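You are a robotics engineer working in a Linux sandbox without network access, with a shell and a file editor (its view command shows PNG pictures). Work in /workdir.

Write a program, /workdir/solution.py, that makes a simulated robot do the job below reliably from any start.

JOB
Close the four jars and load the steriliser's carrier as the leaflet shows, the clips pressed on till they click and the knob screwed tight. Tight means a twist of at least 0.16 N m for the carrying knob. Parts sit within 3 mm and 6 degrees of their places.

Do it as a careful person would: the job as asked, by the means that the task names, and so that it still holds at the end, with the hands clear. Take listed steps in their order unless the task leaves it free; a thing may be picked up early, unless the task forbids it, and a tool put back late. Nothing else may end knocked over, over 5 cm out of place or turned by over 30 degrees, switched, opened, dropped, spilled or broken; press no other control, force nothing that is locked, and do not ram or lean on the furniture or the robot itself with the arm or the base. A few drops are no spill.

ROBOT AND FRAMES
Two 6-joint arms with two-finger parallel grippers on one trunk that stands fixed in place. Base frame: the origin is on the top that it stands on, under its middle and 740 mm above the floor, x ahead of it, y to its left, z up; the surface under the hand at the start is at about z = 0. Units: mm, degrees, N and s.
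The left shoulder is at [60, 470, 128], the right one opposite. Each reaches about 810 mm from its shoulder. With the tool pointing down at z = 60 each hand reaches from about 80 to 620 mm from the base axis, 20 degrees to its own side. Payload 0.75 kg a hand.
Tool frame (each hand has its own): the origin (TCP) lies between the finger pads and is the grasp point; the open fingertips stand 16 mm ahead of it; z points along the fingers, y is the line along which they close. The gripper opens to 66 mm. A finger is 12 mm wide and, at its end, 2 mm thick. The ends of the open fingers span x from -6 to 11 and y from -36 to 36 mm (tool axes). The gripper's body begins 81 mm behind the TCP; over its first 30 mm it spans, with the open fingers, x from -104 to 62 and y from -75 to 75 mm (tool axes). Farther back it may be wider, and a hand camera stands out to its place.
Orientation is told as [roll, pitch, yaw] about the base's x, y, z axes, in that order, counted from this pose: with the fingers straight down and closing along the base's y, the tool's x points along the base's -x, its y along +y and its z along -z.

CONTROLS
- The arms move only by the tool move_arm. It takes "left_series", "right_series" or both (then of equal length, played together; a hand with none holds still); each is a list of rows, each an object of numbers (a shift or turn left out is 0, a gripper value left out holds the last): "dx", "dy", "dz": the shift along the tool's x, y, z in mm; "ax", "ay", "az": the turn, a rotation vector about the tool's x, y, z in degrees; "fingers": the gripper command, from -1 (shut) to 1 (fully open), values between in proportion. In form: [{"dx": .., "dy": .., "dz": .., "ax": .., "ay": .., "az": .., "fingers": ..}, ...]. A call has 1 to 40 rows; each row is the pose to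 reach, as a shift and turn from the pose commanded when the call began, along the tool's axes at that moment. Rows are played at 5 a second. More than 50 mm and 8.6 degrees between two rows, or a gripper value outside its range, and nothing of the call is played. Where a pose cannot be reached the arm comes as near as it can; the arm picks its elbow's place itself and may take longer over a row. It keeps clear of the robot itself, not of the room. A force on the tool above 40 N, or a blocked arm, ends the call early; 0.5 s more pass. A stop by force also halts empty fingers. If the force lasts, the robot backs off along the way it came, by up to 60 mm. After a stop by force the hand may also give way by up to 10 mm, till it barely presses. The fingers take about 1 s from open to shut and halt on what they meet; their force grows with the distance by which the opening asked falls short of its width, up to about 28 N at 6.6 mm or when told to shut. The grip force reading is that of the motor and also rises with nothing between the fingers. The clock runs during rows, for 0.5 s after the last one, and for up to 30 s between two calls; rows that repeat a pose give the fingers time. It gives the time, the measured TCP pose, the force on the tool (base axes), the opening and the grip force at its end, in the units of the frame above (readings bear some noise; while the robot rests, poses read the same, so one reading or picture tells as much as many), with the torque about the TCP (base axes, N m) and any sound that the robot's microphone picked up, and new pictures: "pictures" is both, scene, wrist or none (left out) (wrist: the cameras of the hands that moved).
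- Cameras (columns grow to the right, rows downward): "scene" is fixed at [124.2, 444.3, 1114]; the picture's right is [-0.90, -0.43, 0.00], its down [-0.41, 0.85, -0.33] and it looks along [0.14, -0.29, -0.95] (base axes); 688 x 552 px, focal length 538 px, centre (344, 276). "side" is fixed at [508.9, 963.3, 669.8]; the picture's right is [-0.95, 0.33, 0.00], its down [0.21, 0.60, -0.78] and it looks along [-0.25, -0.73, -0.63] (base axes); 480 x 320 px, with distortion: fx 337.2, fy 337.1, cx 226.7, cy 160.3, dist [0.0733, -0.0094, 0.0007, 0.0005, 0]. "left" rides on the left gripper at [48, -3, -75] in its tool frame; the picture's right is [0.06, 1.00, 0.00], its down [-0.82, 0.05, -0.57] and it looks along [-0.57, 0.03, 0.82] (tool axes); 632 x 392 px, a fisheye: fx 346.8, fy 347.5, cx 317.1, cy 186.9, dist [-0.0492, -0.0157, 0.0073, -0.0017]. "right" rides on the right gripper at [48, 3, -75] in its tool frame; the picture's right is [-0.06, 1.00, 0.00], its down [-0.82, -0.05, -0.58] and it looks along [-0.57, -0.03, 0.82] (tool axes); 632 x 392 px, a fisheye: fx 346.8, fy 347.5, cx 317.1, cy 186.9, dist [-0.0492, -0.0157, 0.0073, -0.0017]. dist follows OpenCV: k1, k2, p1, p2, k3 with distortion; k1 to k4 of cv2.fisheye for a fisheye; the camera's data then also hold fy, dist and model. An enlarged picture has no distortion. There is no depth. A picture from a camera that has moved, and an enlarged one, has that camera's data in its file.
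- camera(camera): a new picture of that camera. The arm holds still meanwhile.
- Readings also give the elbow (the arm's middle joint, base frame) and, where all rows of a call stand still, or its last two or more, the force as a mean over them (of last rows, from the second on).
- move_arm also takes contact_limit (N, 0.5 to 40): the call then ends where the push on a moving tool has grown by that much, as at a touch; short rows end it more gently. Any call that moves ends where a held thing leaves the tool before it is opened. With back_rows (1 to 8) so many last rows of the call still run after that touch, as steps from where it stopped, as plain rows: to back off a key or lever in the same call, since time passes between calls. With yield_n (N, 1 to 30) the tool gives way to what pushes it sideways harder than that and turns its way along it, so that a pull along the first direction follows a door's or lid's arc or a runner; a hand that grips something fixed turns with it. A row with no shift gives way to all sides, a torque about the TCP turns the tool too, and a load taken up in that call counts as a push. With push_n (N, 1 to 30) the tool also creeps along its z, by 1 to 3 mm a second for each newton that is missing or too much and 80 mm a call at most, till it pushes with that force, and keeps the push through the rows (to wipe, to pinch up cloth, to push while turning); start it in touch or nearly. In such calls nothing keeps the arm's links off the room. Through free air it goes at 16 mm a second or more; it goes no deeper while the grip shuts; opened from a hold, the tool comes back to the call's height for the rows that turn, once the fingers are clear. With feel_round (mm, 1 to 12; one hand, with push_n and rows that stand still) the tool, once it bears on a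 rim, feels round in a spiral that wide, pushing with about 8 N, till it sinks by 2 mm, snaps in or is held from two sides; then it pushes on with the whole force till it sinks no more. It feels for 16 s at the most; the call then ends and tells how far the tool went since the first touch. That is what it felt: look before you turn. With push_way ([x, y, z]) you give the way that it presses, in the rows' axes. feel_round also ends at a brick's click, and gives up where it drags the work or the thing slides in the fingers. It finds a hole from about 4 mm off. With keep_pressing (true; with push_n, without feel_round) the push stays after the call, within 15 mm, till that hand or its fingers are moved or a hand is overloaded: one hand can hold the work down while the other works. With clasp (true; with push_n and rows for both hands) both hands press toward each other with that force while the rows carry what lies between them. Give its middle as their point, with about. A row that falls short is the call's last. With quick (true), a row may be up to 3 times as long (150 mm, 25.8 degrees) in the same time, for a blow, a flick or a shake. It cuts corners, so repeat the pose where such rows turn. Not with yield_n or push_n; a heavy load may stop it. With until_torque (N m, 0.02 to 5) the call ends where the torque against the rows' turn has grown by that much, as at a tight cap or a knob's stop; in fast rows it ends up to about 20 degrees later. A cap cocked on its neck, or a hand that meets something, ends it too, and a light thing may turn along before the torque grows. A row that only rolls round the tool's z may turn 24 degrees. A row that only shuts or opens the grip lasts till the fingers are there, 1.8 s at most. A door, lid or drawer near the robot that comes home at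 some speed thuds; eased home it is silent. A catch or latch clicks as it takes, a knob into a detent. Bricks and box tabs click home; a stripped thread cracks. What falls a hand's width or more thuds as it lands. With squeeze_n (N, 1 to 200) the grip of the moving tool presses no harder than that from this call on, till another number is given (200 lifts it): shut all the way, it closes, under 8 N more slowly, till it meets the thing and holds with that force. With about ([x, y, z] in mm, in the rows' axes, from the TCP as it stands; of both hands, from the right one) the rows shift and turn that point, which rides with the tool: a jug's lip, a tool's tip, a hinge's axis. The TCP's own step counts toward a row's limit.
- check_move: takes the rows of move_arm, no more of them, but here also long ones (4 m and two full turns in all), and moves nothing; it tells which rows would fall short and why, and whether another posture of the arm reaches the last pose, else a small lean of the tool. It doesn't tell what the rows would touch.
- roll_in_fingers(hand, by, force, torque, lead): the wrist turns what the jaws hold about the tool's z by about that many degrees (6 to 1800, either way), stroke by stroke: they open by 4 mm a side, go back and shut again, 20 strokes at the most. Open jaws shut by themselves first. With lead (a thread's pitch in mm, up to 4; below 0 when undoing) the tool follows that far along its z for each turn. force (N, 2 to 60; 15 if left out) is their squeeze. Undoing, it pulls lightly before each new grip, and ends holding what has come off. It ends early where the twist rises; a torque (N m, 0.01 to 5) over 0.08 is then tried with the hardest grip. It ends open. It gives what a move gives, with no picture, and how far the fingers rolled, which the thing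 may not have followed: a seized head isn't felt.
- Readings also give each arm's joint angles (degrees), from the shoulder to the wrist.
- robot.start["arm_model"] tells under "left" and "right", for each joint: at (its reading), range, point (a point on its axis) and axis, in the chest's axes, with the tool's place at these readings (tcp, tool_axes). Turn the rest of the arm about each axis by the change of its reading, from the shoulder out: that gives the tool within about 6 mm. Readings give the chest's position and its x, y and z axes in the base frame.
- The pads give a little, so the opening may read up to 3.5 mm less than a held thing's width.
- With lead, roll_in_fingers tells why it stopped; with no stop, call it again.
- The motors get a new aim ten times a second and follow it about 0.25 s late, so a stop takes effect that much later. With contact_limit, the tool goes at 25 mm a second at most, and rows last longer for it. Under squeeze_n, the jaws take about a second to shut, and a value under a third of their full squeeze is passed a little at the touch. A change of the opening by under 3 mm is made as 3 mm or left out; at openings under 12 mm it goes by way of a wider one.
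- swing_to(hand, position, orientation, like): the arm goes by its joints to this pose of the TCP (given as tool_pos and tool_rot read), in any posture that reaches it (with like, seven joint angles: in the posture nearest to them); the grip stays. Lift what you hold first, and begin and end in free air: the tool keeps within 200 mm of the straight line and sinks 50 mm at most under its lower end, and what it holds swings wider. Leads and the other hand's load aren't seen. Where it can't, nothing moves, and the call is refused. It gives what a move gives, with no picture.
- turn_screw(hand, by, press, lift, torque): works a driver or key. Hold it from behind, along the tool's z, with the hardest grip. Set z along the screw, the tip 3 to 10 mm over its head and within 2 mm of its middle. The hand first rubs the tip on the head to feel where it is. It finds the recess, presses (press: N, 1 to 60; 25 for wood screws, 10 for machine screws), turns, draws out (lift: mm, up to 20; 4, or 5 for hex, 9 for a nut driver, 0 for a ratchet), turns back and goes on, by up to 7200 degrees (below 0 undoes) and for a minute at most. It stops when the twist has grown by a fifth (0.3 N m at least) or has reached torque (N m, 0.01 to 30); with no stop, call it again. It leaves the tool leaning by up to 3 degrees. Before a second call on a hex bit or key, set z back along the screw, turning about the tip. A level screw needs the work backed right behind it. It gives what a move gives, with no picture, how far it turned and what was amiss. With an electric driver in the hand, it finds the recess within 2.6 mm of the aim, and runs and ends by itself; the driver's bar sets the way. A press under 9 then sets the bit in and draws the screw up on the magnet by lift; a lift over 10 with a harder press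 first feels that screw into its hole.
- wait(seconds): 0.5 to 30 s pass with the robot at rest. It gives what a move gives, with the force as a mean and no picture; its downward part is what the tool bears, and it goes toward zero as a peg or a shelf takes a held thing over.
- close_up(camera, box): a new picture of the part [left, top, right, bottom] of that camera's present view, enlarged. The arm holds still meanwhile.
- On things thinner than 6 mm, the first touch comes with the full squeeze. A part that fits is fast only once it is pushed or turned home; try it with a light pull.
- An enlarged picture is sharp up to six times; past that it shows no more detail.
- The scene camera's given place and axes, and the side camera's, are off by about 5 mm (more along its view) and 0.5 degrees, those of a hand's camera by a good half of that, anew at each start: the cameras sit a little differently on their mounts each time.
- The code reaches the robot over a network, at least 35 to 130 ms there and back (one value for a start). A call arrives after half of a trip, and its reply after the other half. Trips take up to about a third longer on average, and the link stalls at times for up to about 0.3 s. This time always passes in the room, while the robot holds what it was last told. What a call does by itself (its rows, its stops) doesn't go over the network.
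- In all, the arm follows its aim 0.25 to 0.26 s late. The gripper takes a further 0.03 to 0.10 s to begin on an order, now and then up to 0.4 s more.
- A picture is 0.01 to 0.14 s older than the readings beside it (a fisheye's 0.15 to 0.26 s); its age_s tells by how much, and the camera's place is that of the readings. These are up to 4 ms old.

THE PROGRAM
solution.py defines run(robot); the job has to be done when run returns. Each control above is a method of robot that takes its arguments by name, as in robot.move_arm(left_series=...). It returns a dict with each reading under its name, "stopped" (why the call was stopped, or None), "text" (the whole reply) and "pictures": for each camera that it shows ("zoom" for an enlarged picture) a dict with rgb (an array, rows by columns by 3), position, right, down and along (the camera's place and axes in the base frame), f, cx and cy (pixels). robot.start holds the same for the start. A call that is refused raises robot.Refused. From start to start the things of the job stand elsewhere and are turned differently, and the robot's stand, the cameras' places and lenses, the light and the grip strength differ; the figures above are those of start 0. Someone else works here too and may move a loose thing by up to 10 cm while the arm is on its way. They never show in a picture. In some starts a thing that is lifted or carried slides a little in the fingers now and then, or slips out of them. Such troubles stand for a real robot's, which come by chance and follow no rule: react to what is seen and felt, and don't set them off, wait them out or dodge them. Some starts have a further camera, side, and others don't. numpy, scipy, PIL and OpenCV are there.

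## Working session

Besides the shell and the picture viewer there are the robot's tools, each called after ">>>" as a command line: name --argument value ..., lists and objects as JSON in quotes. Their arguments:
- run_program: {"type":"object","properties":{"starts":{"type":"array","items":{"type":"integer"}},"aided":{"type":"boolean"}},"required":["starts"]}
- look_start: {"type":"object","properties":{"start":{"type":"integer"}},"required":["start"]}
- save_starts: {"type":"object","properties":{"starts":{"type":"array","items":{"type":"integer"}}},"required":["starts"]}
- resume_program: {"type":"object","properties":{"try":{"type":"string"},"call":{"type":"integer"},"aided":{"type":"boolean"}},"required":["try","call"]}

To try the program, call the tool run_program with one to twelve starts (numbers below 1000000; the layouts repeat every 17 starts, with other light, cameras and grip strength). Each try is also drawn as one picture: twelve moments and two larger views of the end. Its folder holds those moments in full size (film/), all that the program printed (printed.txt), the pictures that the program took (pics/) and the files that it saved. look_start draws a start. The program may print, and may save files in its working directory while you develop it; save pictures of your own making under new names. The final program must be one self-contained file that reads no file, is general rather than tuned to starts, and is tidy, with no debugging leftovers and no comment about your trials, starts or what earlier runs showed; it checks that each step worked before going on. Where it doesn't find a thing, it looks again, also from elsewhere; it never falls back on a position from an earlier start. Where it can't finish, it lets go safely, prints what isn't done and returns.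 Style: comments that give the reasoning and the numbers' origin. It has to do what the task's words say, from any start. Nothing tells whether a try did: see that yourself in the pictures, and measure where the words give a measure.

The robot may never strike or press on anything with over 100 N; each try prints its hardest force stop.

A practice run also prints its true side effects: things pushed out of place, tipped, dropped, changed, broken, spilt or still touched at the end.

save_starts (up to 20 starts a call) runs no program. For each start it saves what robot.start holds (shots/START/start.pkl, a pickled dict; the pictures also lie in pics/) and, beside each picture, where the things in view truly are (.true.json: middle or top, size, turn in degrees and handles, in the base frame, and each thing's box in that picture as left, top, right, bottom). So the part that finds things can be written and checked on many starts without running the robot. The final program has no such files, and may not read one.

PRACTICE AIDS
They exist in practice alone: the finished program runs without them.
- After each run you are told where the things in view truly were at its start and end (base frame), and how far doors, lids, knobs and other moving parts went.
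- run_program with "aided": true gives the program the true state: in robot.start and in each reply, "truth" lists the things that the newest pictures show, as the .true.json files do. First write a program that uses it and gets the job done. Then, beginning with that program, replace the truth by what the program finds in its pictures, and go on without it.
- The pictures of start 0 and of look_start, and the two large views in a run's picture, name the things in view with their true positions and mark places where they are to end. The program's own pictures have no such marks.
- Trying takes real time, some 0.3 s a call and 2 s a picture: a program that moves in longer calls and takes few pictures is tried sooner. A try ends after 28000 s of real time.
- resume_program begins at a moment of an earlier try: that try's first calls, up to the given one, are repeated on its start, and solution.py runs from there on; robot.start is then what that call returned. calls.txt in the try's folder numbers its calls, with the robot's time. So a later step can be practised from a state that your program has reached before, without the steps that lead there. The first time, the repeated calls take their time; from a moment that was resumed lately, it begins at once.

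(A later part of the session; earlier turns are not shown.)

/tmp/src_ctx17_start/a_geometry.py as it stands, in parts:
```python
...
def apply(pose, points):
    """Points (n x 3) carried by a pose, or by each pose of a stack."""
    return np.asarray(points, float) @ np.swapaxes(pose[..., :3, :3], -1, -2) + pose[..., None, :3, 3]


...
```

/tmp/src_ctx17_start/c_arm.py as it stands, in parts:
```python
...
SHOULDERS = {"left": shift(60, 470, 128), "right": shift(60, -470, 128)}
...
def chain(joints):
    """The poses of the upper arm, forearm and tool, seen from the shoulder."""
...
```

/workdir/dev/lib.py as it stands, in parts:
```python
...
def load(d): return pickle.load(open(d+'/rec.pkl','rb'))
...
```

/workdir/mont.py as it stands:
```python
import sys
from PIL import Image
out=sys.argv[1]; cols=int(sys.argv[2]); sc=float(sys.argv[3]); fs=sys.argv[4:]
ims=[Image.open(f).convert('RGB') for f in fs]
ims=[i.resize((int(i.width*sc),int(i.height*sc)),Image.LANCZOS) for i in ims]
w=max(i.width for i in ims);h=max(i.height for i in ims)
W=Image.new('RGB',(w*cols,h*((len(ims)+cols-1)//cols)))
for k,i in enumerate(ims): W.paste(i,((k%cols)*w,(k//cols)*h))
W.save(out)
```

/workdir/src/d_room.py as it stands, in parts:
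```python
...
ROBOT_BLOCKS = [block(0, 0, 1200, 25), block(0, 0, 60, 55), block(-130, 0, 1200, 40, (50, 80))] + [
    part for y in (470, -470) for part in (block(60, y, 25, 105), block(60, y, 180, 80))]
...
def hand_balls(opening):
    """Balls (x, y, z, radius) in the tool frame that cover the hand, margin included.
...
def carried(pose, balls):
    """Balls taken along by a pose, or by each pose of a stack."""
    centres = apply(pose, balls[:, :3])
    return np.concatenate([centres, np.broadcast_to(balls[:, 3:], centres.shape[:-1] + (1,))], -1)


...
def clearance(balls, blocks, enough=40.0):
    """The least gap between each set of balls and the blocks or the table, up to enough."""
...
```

```bash
cd /workdir && python3 - <<'E'
import pickle,numpy as np,glob,re
st,calls,_=pickle.load(open('runs/046_start288/rec.pkl','rb'))
for i in (800,897,900,906):
    t=calls[i][2]['text']; print([l for l in t.split('\n') if 'reach' in l]); print(np.array([[x[a] for a in ('dx','dy','dz','ax','ay','az')] for x in calls[i][1]['right_series']])[:5].round(1).tolist())
E
grep -l "out of reach" runs/0[3-4]*/out.txt | while read f; do echo $f $(grep -c "out of reach" $f); done; sed -n 1,140p src/h_bench.py
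```

```text
["right hand out of reach, approached as far as the arm can: row 4 (row 4: the arm would meet the robot's body; short by 2.0 mm and 9.0 degrees)"]
[[-0.1, 0.3, -2.1, 0.6, 0.4, 2.4], [-0.7, -0.0, -2.0, 0.6, 0.3, 6.2], [-1.9, -0.6, -1.9, 0.7, 0.3, 13.0], [-3.1, -1.2, -1.8, 0.7, 0.2, 19.8], [-4.3, -1.8, -1.7, 0.8, 0.1, 26.7]]
["right hand out of reach, approached as far as the arm can: row 3 (row 3: the arm would meet the robot's body; short by 1.0 mm and 3.0 degrees)"]
[[-0.0, -0.1, -1.8, 0.6, 0.3, 2.4], [-0.6, -0.5, -1.8, 0.6, 0.3, 6.2], [-1.7, -1.1, -1.9, 0.6, 0.3, 13.0], [-2.9, -1.7, -2.0, 0.7, 0.3, 19.9], [-4.0, -2.3, -2.0, 0.7, 0.3, 26.7]]
["right hand out of reach, approached as far as the arm can: row 2 (row 2: the arm would meet the robot's body; short by 3.0 mm and 5.0 degrees)"]
[[-2.4, 0.7, 0.5, 0.6, -0.1, 1.7], [-3.4, 0.9, 0.6, 0.9, -0.2, 5.4], [-5.3, 1.4, 0.8, 1.4, -0.5, 12.1], [-7.1, 1.8, 1.0, 1.9, -0.8, 18.8], [-9.0, 2.2, 1.1, 2.4, -1.1, 25.5]]
["right hand out of reach, approached as far as the arm can: row 4 (row 4: the arm would meet the robot's body; short by 2.0 mm and 8.0 degrees)"]
[[-3.8, -3.3, 1.6, 0.4, -0.0, 1.2], [-4.4, -3.6, 1.5, 0.4, -0.0, 4.9], [-5.6, -4.2, 1.5, 0.4, -0.0, 11.8], [-6.7, -4.8, 1.5, 0.4, -0.1, 18.6], [-7.9, -5.4, 1.4, 0.5, -0.1, 25.4]]
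runs/046_start288/out.txt 4
# ---------------------------------------------------------------------------------------------
# What stands where, and where the arms truly are
# ---------------------------------------------------------------------------------------------

OPEN_HAND = hand_balls(FULL_OPENING)
FOLDED = [-35, 112, 0, 103, 0]      # shoulder to wrist, with the fingertips 260 mm above the table
FAR_WALL = block(1000, 0, 2000, 0, (150, 2000))
ANYWHERE = block(400, 0, 195, 0, (300, 700))    # the table, as high as the thermometer


def levelled(pose):
    """The pose set upright on the table."""
    return shift(*pose[:2, 3]) @ turn("z", bearing(pose[:3, 0]))


def viewpoints(arm, point, distances, slants, blocks):
    """The postures from which the hand camera sees the point, just beyond the fingertips."""
    around, slant, roll, distance = grid(np.arange(0, 360, 30), slants, np.arange(0, 360, 45), distances).T
    cameras = (shift(*point) @ turn("z", around) @ turn("y", slant) @ turn("z", roll)
               @ shift(0, 0, distance) @ turn("x", 169))
    postures = arm.solve(cameras @ inverse(arm.mount))
    postures = postures[arm.allows(postures) & (np.abs(postures[:, 3]) < 70) & (postures[:, 4] > 25)]
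    return postures[arm_clearance(arm, postures, OPEN_HAND, blocks) > 30]


class Calibration:
    """Finds an arm's errors from hand pictures of its own fingers and of the empty carrier."""

    VIEWS = 9
    MODEL_ERROR = [0.25, 0.25, 0.25, 0.05, 0.05, 0.05]  # what the chain leaves unexplained

    def __init__(self, arm, carrier):
        self.arm, self.carrier = arm, carrier
        self.doubt = np.diag(arm.SPREAD)    # its columns are the ways in which the errors may be off
        self.fingers = None

    @staticmethod
    def sighting(view, fit, floor):
        """A fit as the camera sees it, and the matrix that turns a miss into standard deviations."""
        axes = np.kron(np.eye(2), view.pose[:3, :3])
        covariance = np.linalg.inv(axes.T @ fit.weight @ axes + 1e-4 * np.eye(6)) + np.diag(np.square(floor))
        return inverse(view.pose) @ fit.pose, np.linalg.cholesky(np.linalg.inv(covariance)).T

    def best_postures(self, blocks):
        """Pick, one by one, the views that tell the most about the errors."""
        arm = self.arm
        postures = viewpoints(arm, self.carrier[:3, 3] + [0, 0, 30], [260, 330], [10, 25, 40], blocks)
        seen = [inverse(arm.camera(postures, arm.errors + 0.01 * way)) @ self.carrier for way in (0, *self.doubt)]
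        slopes = np.stack([gap(pose, seen[0]) / 0.01 / self.MODEL_ERROR for pose in seen[1:]], -1)
        gains, known, chosen = np.swapaxes(slopes, 1, 2) @ slopes, np.eye(24), []
        for _ in range(self.VIEWS):
            chosen.append(np.argmax(np.linalg.slogdet(known + gains)[1]))
            known = known + gains[chosen[-1]]
            gains[chosen[-1]] = 0
        return sorted(postures[chosen], key=lambda joints: joints[5])

    def see_fingers(self, views):
        arm = self.arm
        views = [view.at(arm.mount) for view in views]
        for view in views:
            view.hidden = np.zeros_like(view.hidden)
        fit = Fit(finger_shape(FULL_OPENING), views, np.eye(4), about(arm.mount[:3, 3], np.eye(4), arm.SPREAD[arm.MOUNT]),
                  widths=(25, 18, 12, 8, 6, 4, 3, 2, 1.5, 1.5))
        if fit.score < 0.6:
            raise Trouble(f"the {arm.side} camera does not make out its fingers")
        self.fingers = self.sighting(views[0], fit, [0.1] * 6)

    def see_carrier(self, joints, view):
        """The carrier as this view shows it, searched for wherever the errors may yet put it."""
        view = view.at(self.arm.camera(joints))
        errors = self.arm.errors + np.random.default_rng(0).normal(size=(80, 24)) @ self.doubt.T
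        guesses = view.pose @ inverse(self.arm.camera(joints, errors)) @ self.carrier
        loose, across = [20, 20, 20, 3, 3, 3], view.pose[:3, :3]
        fit = locate(CARRIER_SHAPE, view, guesses, loose, 12, 3, across)
        closer = [nudge(fit.pose, [*(depth * across[:, 2]), 0, 0, 0]) for depth in (0, -3, 3, -6, 6)]
        fit = locate(CARRIER_SHAPE, view, closer, loose, 4, 1, across, keep=2)
        log('cal',self.arm.side,round(fit.score,2),round(fit.seen,2))  # DEV
        return [(joints, *self.sighting(view, fit, self.MODEL_ERROR))] if fit.score > 0.74 else []

    def solve(self, sightings):
        """Fit the errors to the sightings, and tell how many of these agree with the result."""
        arm = self.arm
        joints, seen, scales = map(np.array, zip(*sightings))

        def misses(amounts):
            errors = arm.USUAL + arm.SPREAD * amounts
            carrier = scales @ gap(inverse(arm.camera(joints, errors)) @ self.carrier, seen)[..., None]
            fingers = self.fingers[1] @ gap(inverse(nudge(arm.mount, errors[arm.MOUNT])), self.fingers[0])
            return np.concatenate([carrier.ravel(), fingers, amounts])

        result = optimize.least_squares(misses, (arm.errors - arm.USUAL) / arm.SPREAD, loss="soft_l1", f_scale=2)
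        arm.errors = arm.USUAL + arm.SPREAD * result.x
        self.doubt = arm.SPREAD[:, None] * np.linalg.cholesky(np.linalg.inv(result.jac.T @ result.jac))
        log('cal miss',length(result.fun[:-30].reshape(-1, 6)))  # DEV
        return np.sum(length(result.fun[:-30].reshape(-1, 6)) < 8)

    def run(self, blocks):
        arm, shots, sightings = self.arm, [], []
        outline = apply(self.carrier, np.vstack([grid([-88, 88], [-88, 88], [0]), [0, 0, STUD_TOP]]))
        for posture in self.best_postures(blocks):
            arm.go(route(arm, posture, OPEN_HAND, blocks))
            shots.append((arm.joints, arm.picture(outline, 35)))
        self.see_fingers([arm.lens] + [view for _, view in shots[::2]])
        for shot in shots:
            sightings += self.see_carrier(*shot)
            if sightings:
                self.solve(sightings)
        # The first views were searched with little to go by, so all are looked at once more.
        sightings = [sighting for shot in shots for sighting in self.see_carrier(*shot)]
        if len(sightings) < 7 or self.solve(sightings) < 7:
            raise Trouble(f"the {arm.side} camera's views of the carrier do not agree")


class Bench:
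    """The arms, the scene camera and all that is known about the things on the table."""

    def __init__(self, robot):
        self.robot = robot
        self.arms = [Arm(robot, "left"), Arm(robot, "right")]
        self.scene = View(robot.start["pictures"]["scene"])
        self.things = []
        self.parked = set()
        self.lost = []          # things that were not where they were thought to be
        self.unsafe = []        # blocks that cover where a missing thing may stand
        self.table = None       # what off_table() tells

    def all(self, *kinds):
        return [thing for thing in self.things if thing.kind in kinds]

    @property
    def carrier(self):
        return self.all(CARRIER)[0]

    def blocks(self, *leave_out):
        return [*ROBOT_BLOCKS, FAR_WALL, *self.unsafe,
                *(part for thing in self.things if thing not in leave_out for part in thing.blocks())]

    def pillars(self, thing):
        """What may stand between a camera and the thing that it looks at."""
        return [(*other.pose[:2, 3], 27, other.points[:, 2].max()) for other in self.all(*JARS, LID)
```

```bash
cd /workdir && cat dev/lib.py | head -50; cat > /tmp/t40.py <<'E'
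exec(open('dev/lib.py').read())
for q in ([155.8,-4.6,146.6,-43.7,67.7,-119.1],[155.1,-4.,146.6,-43.1,67.1,-120.3],[155.6,-5.2,146.7,-43.1,67.2,-118.5],[155.8,-4.6,146.6,-43.7,67.7,-110],[155.8,-4.6,146.6,-43.7,67.7,-90]):
    up,fo,tool=[SHOULDERS['right']@l for l in chain(np.array(q))]
    b=carried(tool,hand_balls(40))
    print([round(float(clearance(b+[0,0,0,0],[k],200)),1) for k in ROBOT_BLOCKS], apply(tool,[[-101,0,-120],[50,0,-85],[0,66,-92],[0,-66,-92],[0,0,-200]]).round(0).tolist())
E
python3 /tmp/t40.py
```

```text
import pickle,glob,sys,time,os
from PIL import Image
exec(''.join(open(f).read() for f in sorted(glob.glob('/workdir/src/[a-z]_*.py'))))
np.set_printoptions(suppress=True,precision=2,linewidth=220)
def load(d): return pickle.load(open(d+'/rec.pkl','rb'))
def rpy(p,r):
    T=shift(*p);T[:3,:3]=Rotation.from_euler('xyz',r,degrees=True).as_matrix();return T@FINGERS_DOWN
def dots(view,P,im=None,sc=1,col=(255,0,0),r=1):
    if im is None: im=cv2.resize(view.rgb,None,fx=sc,fy=sc,interpolation=cv2.INTER_CUBIC)
    sc=im.shape[1]/view.rgb.shape[1]
    for u in view.pixels(P):
        if np.all(np.abs(u)<5000): cv2.circle(im,(int((u[0]+.5)*sc*8-4),int((u[1]+.5)*sc*8-4)),int(8*r),col,-1,cv2.LINE_AA,3)
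    return im
def sheet(ims,f,cols,w=None):
    if w: ims=[cv2.resize(i,(w,int(i.shape[0]*w/i.shape[1])),interpolation=cv2.INTER_AREA) for i in ims]
    H=max(i.shape[0] for i in ims);W=max(i.shape[1] for i in ims);o=np.zeros((H*((len(ims)-1)//cols+1),W*cols,3),np.uint8)
    for k,i in enumerate(ims): o[k//cols*H:k//cols*H+i.shape[0],k%cols*W:k%cols*W+i.shape[1]]=i if i.ndim==3 else i[...,None]
    Image.fromarray(o).save(f)
def stitched(S):
    v=View(S['scene']);big=np.zeros((552*3,688*3,3),np.uint8);c=v.centre*3
    for t in S['tiles']:
        w=View(t);k=3*v.focal[0]/w.focal[0];x,y=np.rint((c-k*w.centre)/3).astype(int).clip(0)
        g=v.rgb[y:y+184,x:x+229].mean()/w.rgb.mean()
        cv2.warpAffine(np.clip(w.rgb*g,0,255).astype(np.uint8),np.array([[k,0,c[0]-k*w.centre[0]],[0,k,c[1]-k*w.centre[1]]]),big.shape[1::-1],big,cv2.INTER_LINEAR,cv2.BORDER_TRANSPARENT)
    return View(dict(S['scene'],rgb=big,f=v.focal[0]*3,cx=c[0],cy=c[1]))
def log(*a): print(*a)
SAVE={}
def views(run,lo=0,hi=1e9):
    out=[]
    def each():
        if not os.path.exists(f'/workdir/runs/{run}/views.pkl'): yield from load('/workdir/runs/'+run)[2]['views'];return
        with open(f'/workdir/runs/{run}/views.pkl','rb') as f:
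            while f.peek(1): yield pickle.load(f)
    for call,d,pose,pil in each():
        if not lo<=call<=hi: continue
        v=object.__new__(View);v.__dict__.update(d);v.rgb=cv2.imdecode(d['rgb'],1);v.layers={}
        v.hidden=np.unpackbits(d['hidden'])[:v.rgb.shape[0]*v.rgb.shape[1]].reshape(v.rgb.shape[:2])>0
        out.append((call,v,pose,pil))
    return out
import json
def pic(f):
    d=json.load(open(f+'.json'));d['rgb']=np.array(Image.open(f+'.png').convert('RGB'));return d
def loadsnap(f):
    class U(pickle.Unpickler):
        def persistent_load(s,p): return None if p[0]=='robot' else globals()[p[1]] if p[0]=='class' else (lambda k:HANDLING[k] if p[0]=='handling' else k)(next(k for k in KINDS if k.name==p[1]))
    job=U(open(f,'rb')).load()
    for v in [job.scene]+[a.lens for a in job.arms]: v.layers={}
    return job
def show(*a,**k): pass
def unpack(d):
[25.7, 25.7, 25.7, 25.7, 25.7, 25.7, 5.1] [[-40.0, -425.0, 129.0], [-109.0, -286.0, 119.0], [-42.0, -306.0, 165.0], [-125.0, -353.0, 73.0], [-141.0, -380.0, 195.0]]
[22.0, 22.0, 22.0, 22.0, 22.0, 22.0, 4.9] [[-39.0, -424.0, 128.0], [-107.0, -285.0, 114.0], [-42.0, -304.0, 161.0], [-123.0, -354.0, 70.0], [-140.0, -377.0, 193.0]]
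[25.5, 25.5, 25.5, 25.5, 25.5, 25.5, 5.1] [[-41.0, -426.0, 128.0], [-108.0, -286.0, 120.0], [-41.0, -308.0, 164.0], [-126.0, -353.0, 74.0], [-139.0, -380.0, 197.0]]
[26.0, 26.0, 26.0, 26.0, 26.0, 26.0, 10.7] [[-51.0, -429.0, 118.0], [-103.0, -284.0, 124.0], [-37.0, -315.0, 163.0], [-130.0, -345.0, 74.0], [-141.0, -380.0, 195.0]]
[28.1, 28.1, 28.1, 28.1, 28.1, 28.1, 28.1] [[-78.0, -432.0, 96.0], [-90.0, -282.0, 135.0], [-29.0, -335.0, 156.0], [-138.0, -324.0, 82.0], [-141.0, -380.0, 195.0]]
```

```bash
cd /workdir && L(){ awk -v a=$2 -v b=$3 '{n=substr($1,2)+0} n>=a&&n<=b' runs/046_start$1/out.txt | grep -v "settle\|cal " | cut -c1-${4:-190}; }; echo 284; L 284 205 262; echo 285; L 285 985 1060
```

```text
284
[208] measure bean jar moved [ 0.11 -0.31 -0.11 -0.18 -0.1   0.94] score 0.81 seen 1.00
[209]   in 8 [0.37 0.53 0.68]
[210]   in 0 [ 0.19  0.11 -0.22]
[211] gripped 56.2 30.7 skew [0. 0.]
[212]   lift [-0.75  0.13 -2.26]
[214]   scores 0.65 0.66 
[214] in hand bean jar [-0.54 -0.08 -0.02  0.15 -0.43  0.07] score 0.77 seen 0.76 open 56.2 slide [ 0.45  0.11 -1.04  0.15 -0.32  0.07]
[217] measure carrier moved [-0.02  0.05 -0.01 -0.01  0.02  0.02] score 0.91 seen 0.71
[220]   scores 0.62 0.68 WIDE !
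[220] in hand bean jar [ 5.91 -1.51 -2.03  1.11  4.67 -0.74] score 0.70 seen 0.75 open 56.2 slide [ 0.63 -0.01 -2.86  1.26  4.35 -0.68]
[225]   down 7.8 [ 0.78  0.45 14.51] [2.6, -2.5, 15.0] None None
[226]   down -1.5 [ 1.32  0.7  13.88] [-2.0, 1.8, 19.2] None None
[230] measure carrier moved [-0.19  0.33  0.07  0.03  0.03 -0.06] score 0.93 seen 0.40
[233]   scores 0.69 0.72 
[233] in hand bean jar [-1.08  0.15 -0.02 -0.1  -0.88  0.01] score 0.69 seen 0.75 open 56.2 slide [ 0.64  0.02 -2.95  1.16  3.46 -0.67]
[242]   down 7.8 [ 1.2   0.27 14.51] [3.3, -3.6, 13.0] None None
[243]   down -1.5 [ 1.07  0.42 13.86] [-2.9, 1.3, 20.3] None None
[247] measure carrier moved [ 0.02 -0.54  0.1  -0.   -0.   -0.01] score 0.90 seen 0.50
[250]   scores 0.71 0.73 
[250] in hand bean jar [-1.14  0.06  0.05 -0.06 -0.92 -0.02] score 0.70 seen 0.75 open 56.2 slide [ 0.63  0.01 -2.96  1.11  2.55 -0.69]
[253]   down 7.8 [ 0.74  0.35 14.21] [3.7, -3.2, 13.9] None None
[254]   down -1.5 [ 1.43  0.93 13.75] [-2.0, 2.9, 21.4] None None
[255] TROUBLE the bean jar does not go in ['    ~~~~~~~~~~^^^^^^^^^^^^^', '    tool = self.put_in(seat)', '    raise Trouble(f"the {seat.kind.name} does not go in")']
[261] plan [('left', 2, 10, [362.0, -8.0])] 1.13
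285
[988]   down 9.8 [ 0.02  0.21 11.4 ] [14.6, -18.2, 5.0] None None
[989]   down 4.5 [-0.48 -1.13  8.78] [14.2, -16.4, 6.2] None None
[991] PULL 7.407542853370387 [-6.8, 9.3, -4.4] 33.4
[998] measure carrier moved [-0.19  0.38 -0.01  0.06  0.15 -0.05] score 0.76 seen 0.21
[1001]   scores 0.78 0.81 
[1001] in hand knob [-0.1   0.04 -0.26 -0.09 -0.2  -0.01] score 0.78 seen 0.57 open 33.4 slide [-0.31  0.08 -2.01 -0.45 -0.71 -0.04]
[1004]   down 9.8 [-0.28 -0.8  10.82] [14.3, -18.1, 4.8] None None
[1005]   down 4.5 [-0.8  -0.89  8.81] [13.3, -17.1, 7.2] None None
[1007] PULL 6.320963548096103 [-11.6, 13.9, -6.6] 33.4
[1014] measure carrier moved [ 0.77 -0.93  0.27  0.09  0.09 -0.92] score 0.69 seen 0.21
[1017]   scores 0.78 0.82 
[1017] in hand knob [-0.03  0.02 -0.26 -0.09 -0.1  -0.  ] score 0.78 seen 0.57 open 33.4 slide [-0.31  0.08 -2.26 -0.54 -0.81 -0.05]
[1024]   down 9.8 [-0.82  0.02 10.56] [14.1, -17.5, 4.8] None None
[1025]   down 4.5 [-0.72 -0.63  8.55] [13.9, -17.0, 6.8] None None
[1027] PULL 7.311569393357985 [-10.6, 13.1, -6.6] 33.1
[1031] TROUBLE the knob does not go in ['    ~~~~~~~~~~^^^^^^^^^^^^^', '    tool = self.put_in(seat)', '    raise Trouble(f"the {seat.kind.name} does not go in")']
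[1036] plan [('left', 10, 3, [385.0, 48.0])] 1.26
[1040] measure knob moved [-0.07 -0.79 -0.08  0.01 -0.07 -0.03] score 0.90 seen 1.00
[1045] measure knob moved [-0.27  0.32 -0.05  0.3   0.17  0.28] score 0.87 seen 1.00
[1046]   in 8 [-0.08 -0.89  0.29]
[1047]   in 0 [-0.72  0.56  0.38]
[1048] gripped 33.8 32.6 skew [0. 0.]
[1049]   lift [0.13 0.67 0.99]
[1051]   scores 0.81 0.82 
[1051] in hand knob [ 0.68 -0.21 -0.5   0.25  0.03 -0.24] score 0.81 seen 0.59 open 33.8 slide [-0.32 -0.15 -1.4   0.25  0.12 -0.24]
[1054] measure carrier moved [-0.85  0.59 -0.03  0.05  0.11  0.01] score 0.78 seen 0.33
[1057]   scores 0.81 0.81 
[1057] in hand knob [ 0.02 -0.03 -0.09  0.04 -0.04 -0.  ] score 0.81 seen 0.59 open 33.8 slide [-0.29 -0.16 -1.49  0.29  0.09 -0.24]
```

```bash
cd /workdir && python3 - <<'E'
import pickle,numpy as np
st,calls,_=pickle.load(open('runs/046_start284/rec.pkl','rb'))
for i in list(range(206,262)):
    n,k,r=calls[i]
    if isinstance(r,dict) and r.get('truth'):
        j=[t for t in r['truth'] if 'bean' in t['name']]
        c=[t for t in r['truth'] if 'carrier' in t['name']]
        print(i+1,n,j and (j[0]['centre'],j[0]['tilt'],j[0]['yaw']),c and c[0]['centre'])
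    elif isinstance(r,dict) and n=='wait': print(i+1,n,r['left_tool_pos'],r['left_tool_rot'])
E
ls runs/046_start284/v02[12]*; python3 mont.py /tmp/m.png 3 0.6 runs/046_start284/v0214* runs/046_start284/v0220* runs/046_start284/v0250*
```

```text
207 wait ([462.0, 317.0, 41.0], 0, -91.0) [405.0, 48.0, 74.0]
208 close_up ([462.0, 317.0, 41.0], 0, -91.0) [405.0, 48.0, 74.0]
209 swing_to ([462.0, 317.0, 41.0], 0, -91.0) [405.0, 48.0, 74.0]
210 swing_to ([462.0, 317.0, 41.0], 0, -91.0) [405.0, 48.0, 74.0]
211 move_arm ([462.0, 317.0, 41.0], 0, -91.0) [405.0, 48.0, 74.0]
212 move_arm ([461.0, 317.0, 62.0], 0, -91.0) [405.0, 48.0, 74.0]
213 wait ([461.0, 317.0, 63.0], 0, -91.0) [405.0, 48.0, 74.0]
214 close_up ([461.0, 317.0, 63.0], 0, -91.0) [405.0, 48.0, 74.0]
215 move_arm ([456.0, 247.0, 75.0], 0, -168.0) [405.0, 48.0, 74.0]
216 wait ([456.0, 247.0, 75.0], 0, -168.0) [405.0, 48.0, 74.0]
217 close_up ([456.0, 247.0, 75.0], 0, -168.0) [405.0, 48.0, 74.0]
218 move_arm ([450.0, 95.0, 75.0], 0, -168.0) [405.0, 48.0, 74.0]
219 wait ([450.0, 94.0, 75.0], 0, -168.0) [405.0, 48.0, 74.0]
220 close_up ([450.0, 94.0, 75.0], 0, -168.0) [405.0, 48.0, 74.0]
221 swing_to ([453.0, 97.0, 76.0], 5, -168.0) [405.0, 48.0, 74.0]
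222 swing_to ([449.0, 92.0, 67.0], 5, -169.0) [405.0, 48.0, 74.0]
223 swing_to ([451.0, 93.0, 77.0], 6, -168.0) [405.0, 48.0, 74.0]
224 swing_to ([451.0, 94.0, 67.0], 5, -169.0) [405.0, 48.0, 74.0]
225 swing_to ([451.0, 94.0, 65.0], 5, -169.0) [405.0, 48.0, 74.0]
226 swing_to ([451.0, 94.0, 64.0], 6, -169.0) [405.0, 48.0, 74.0]
227 move_arm ([450.0, 94.0, 73.0], 6, -169.0) [405.0, 48.0, 74.0]
228 move_arm ([424.0, 118.0, 118.0], 6, -169.0) [405.0, 48.0, 74.0]
229 wait ([424.0, 119.0, 119.0], 6, -169.0) [405.0, 48.0, 74.0]
230 close_up ([424.0, 119.0, 119.0], 6, -169.0) [405.0, 48.0, 74.0]
231 move_arm ([451.0, 92.0, 74.0], 6, -169.0) [405.0, 48.0, 74.0]
232 wait ([451.0, 92.0, 74.0], 6, -169.0) [405.0, 48.0, 74.0]
233 close_up ([451.0, 92.0, 74.0], 6, -169.0) [405.0, 48.0, 74.0]
234 swing_to ([451.0, 93.0, 77.0], 5, -168.0) [405.0, 48.0, 74.0]
235 swing_to ([451.0, 94.0, 66.0], 5, -169.0) [405.0, 48.0, 74.0]
236 swing_to ([449.0, 92.0, 77.0], 5, -168.0) [405.0, 48.0, 74.0]
237 swing_to ([450.0, 94.0, 68.0], 5, -169.0) [405.0, 48.0, 74.0]
238 swing_to ([450.0, 93.0, 77.0], 5, -168.0) [405.0, 48.0, 74.0]
239 swing_to ([451.0, 94.0, 67.0], 5, -169.0) [405.0, 48.0, 74.0]
240 swing_to ([452.0, 94.0, 77.0], 6, -168.0) [405.0, 48.0, 74.0]
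241 swing_to ([450.0, 94.0, 67.0], 5, -169.0) [405.0, 48.0, 74.0]
242 swing_to ([451.0, 93.0, 65.0], 6, -169.0) [405.0, 48.0, 74.0]
243 swing_to ([451.0, 94.0, 64.0], 6, -169.0) [405.0, 48.0, 74.0]
244 move_arm ([450.0, 93.0, 74.0], 6, -169.0) [405.0, 48.0, 74.0]
245 move_arm ([449.0, 94.0, 88.0], 6, -169.0) [405.0, 48.0, 74.0]
246 wait ([449.0, 93.0, 88.0], 6, -169.0) [405.0, 48.0, 74.0]
247 close_up ([449.0, 93.0, 88.0], 6, -169.0) [405.0, 48.0, 74.0]
248 move_arm ([450.0, 93.0, 74.0], 6, -169.0) [405.0, 48.0, 74.0]
249 wait ([450.0, 93.0, 74.0], 6, -169.0) [405.0, 48.0, 74.0]
250 close_up ([450.0, 93.0, 74.0], 6, -169.0) [405.0, 48.0, 74.0]
251 swing_to ([451.0, 94.0, 77.0], 6, -168.0) [405.0, 48.0, 74.0]
252 swing_to ([450.0, 93.0, 67.0], 5, -169.0) [405.0, 48.0, 74.0]
253 swing_to ([450.0, 93.0, 65.0], 6, -169.0) [405.0, 48.0, 74.0]
254 swing_to ([451.0, 94.0, 64.0], 7, -169.0) [405.0, 48.0, 74.0]
255 move_arm ([449.0, 93.0, 74.0], 7, -169.0) [405.0, 48.0, 74.0]
256 move_arm ([449.0, 93.0, 74.0], 6, -169.0) [405.0, 48.0, 74.0]
257 move_arm ([454.0, 187.0, 148.0], 8, -131.0) [405.0, 48.0, 74.0]
258 move_arm ([464.0, 317.0, 64.0], 4, -91.0) [405.0, 48.0, 74.0]
259 move_arm ([463.0, 315.0, 42.0], 4, -91.0) [405.0, 48.0, 74.0]
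260 move_arm ([466.0, 312.0, 41.0], 0, -92.0) [405.0, 48.0, 74.0]
261 move_arm ([466.0, 312.0, 41.0], 0, -92.0) [405.0, 48.0, 74.0]
262 move_arm ([466.0, 312.0, 41.0], 0, -92.0) [405.0, 48.0, 74.0]
runs/046_start284/v0214_013.jpg
runs/046_start284/v0217_014.jpg
runs/046_start284/v0220_015.jpg
```

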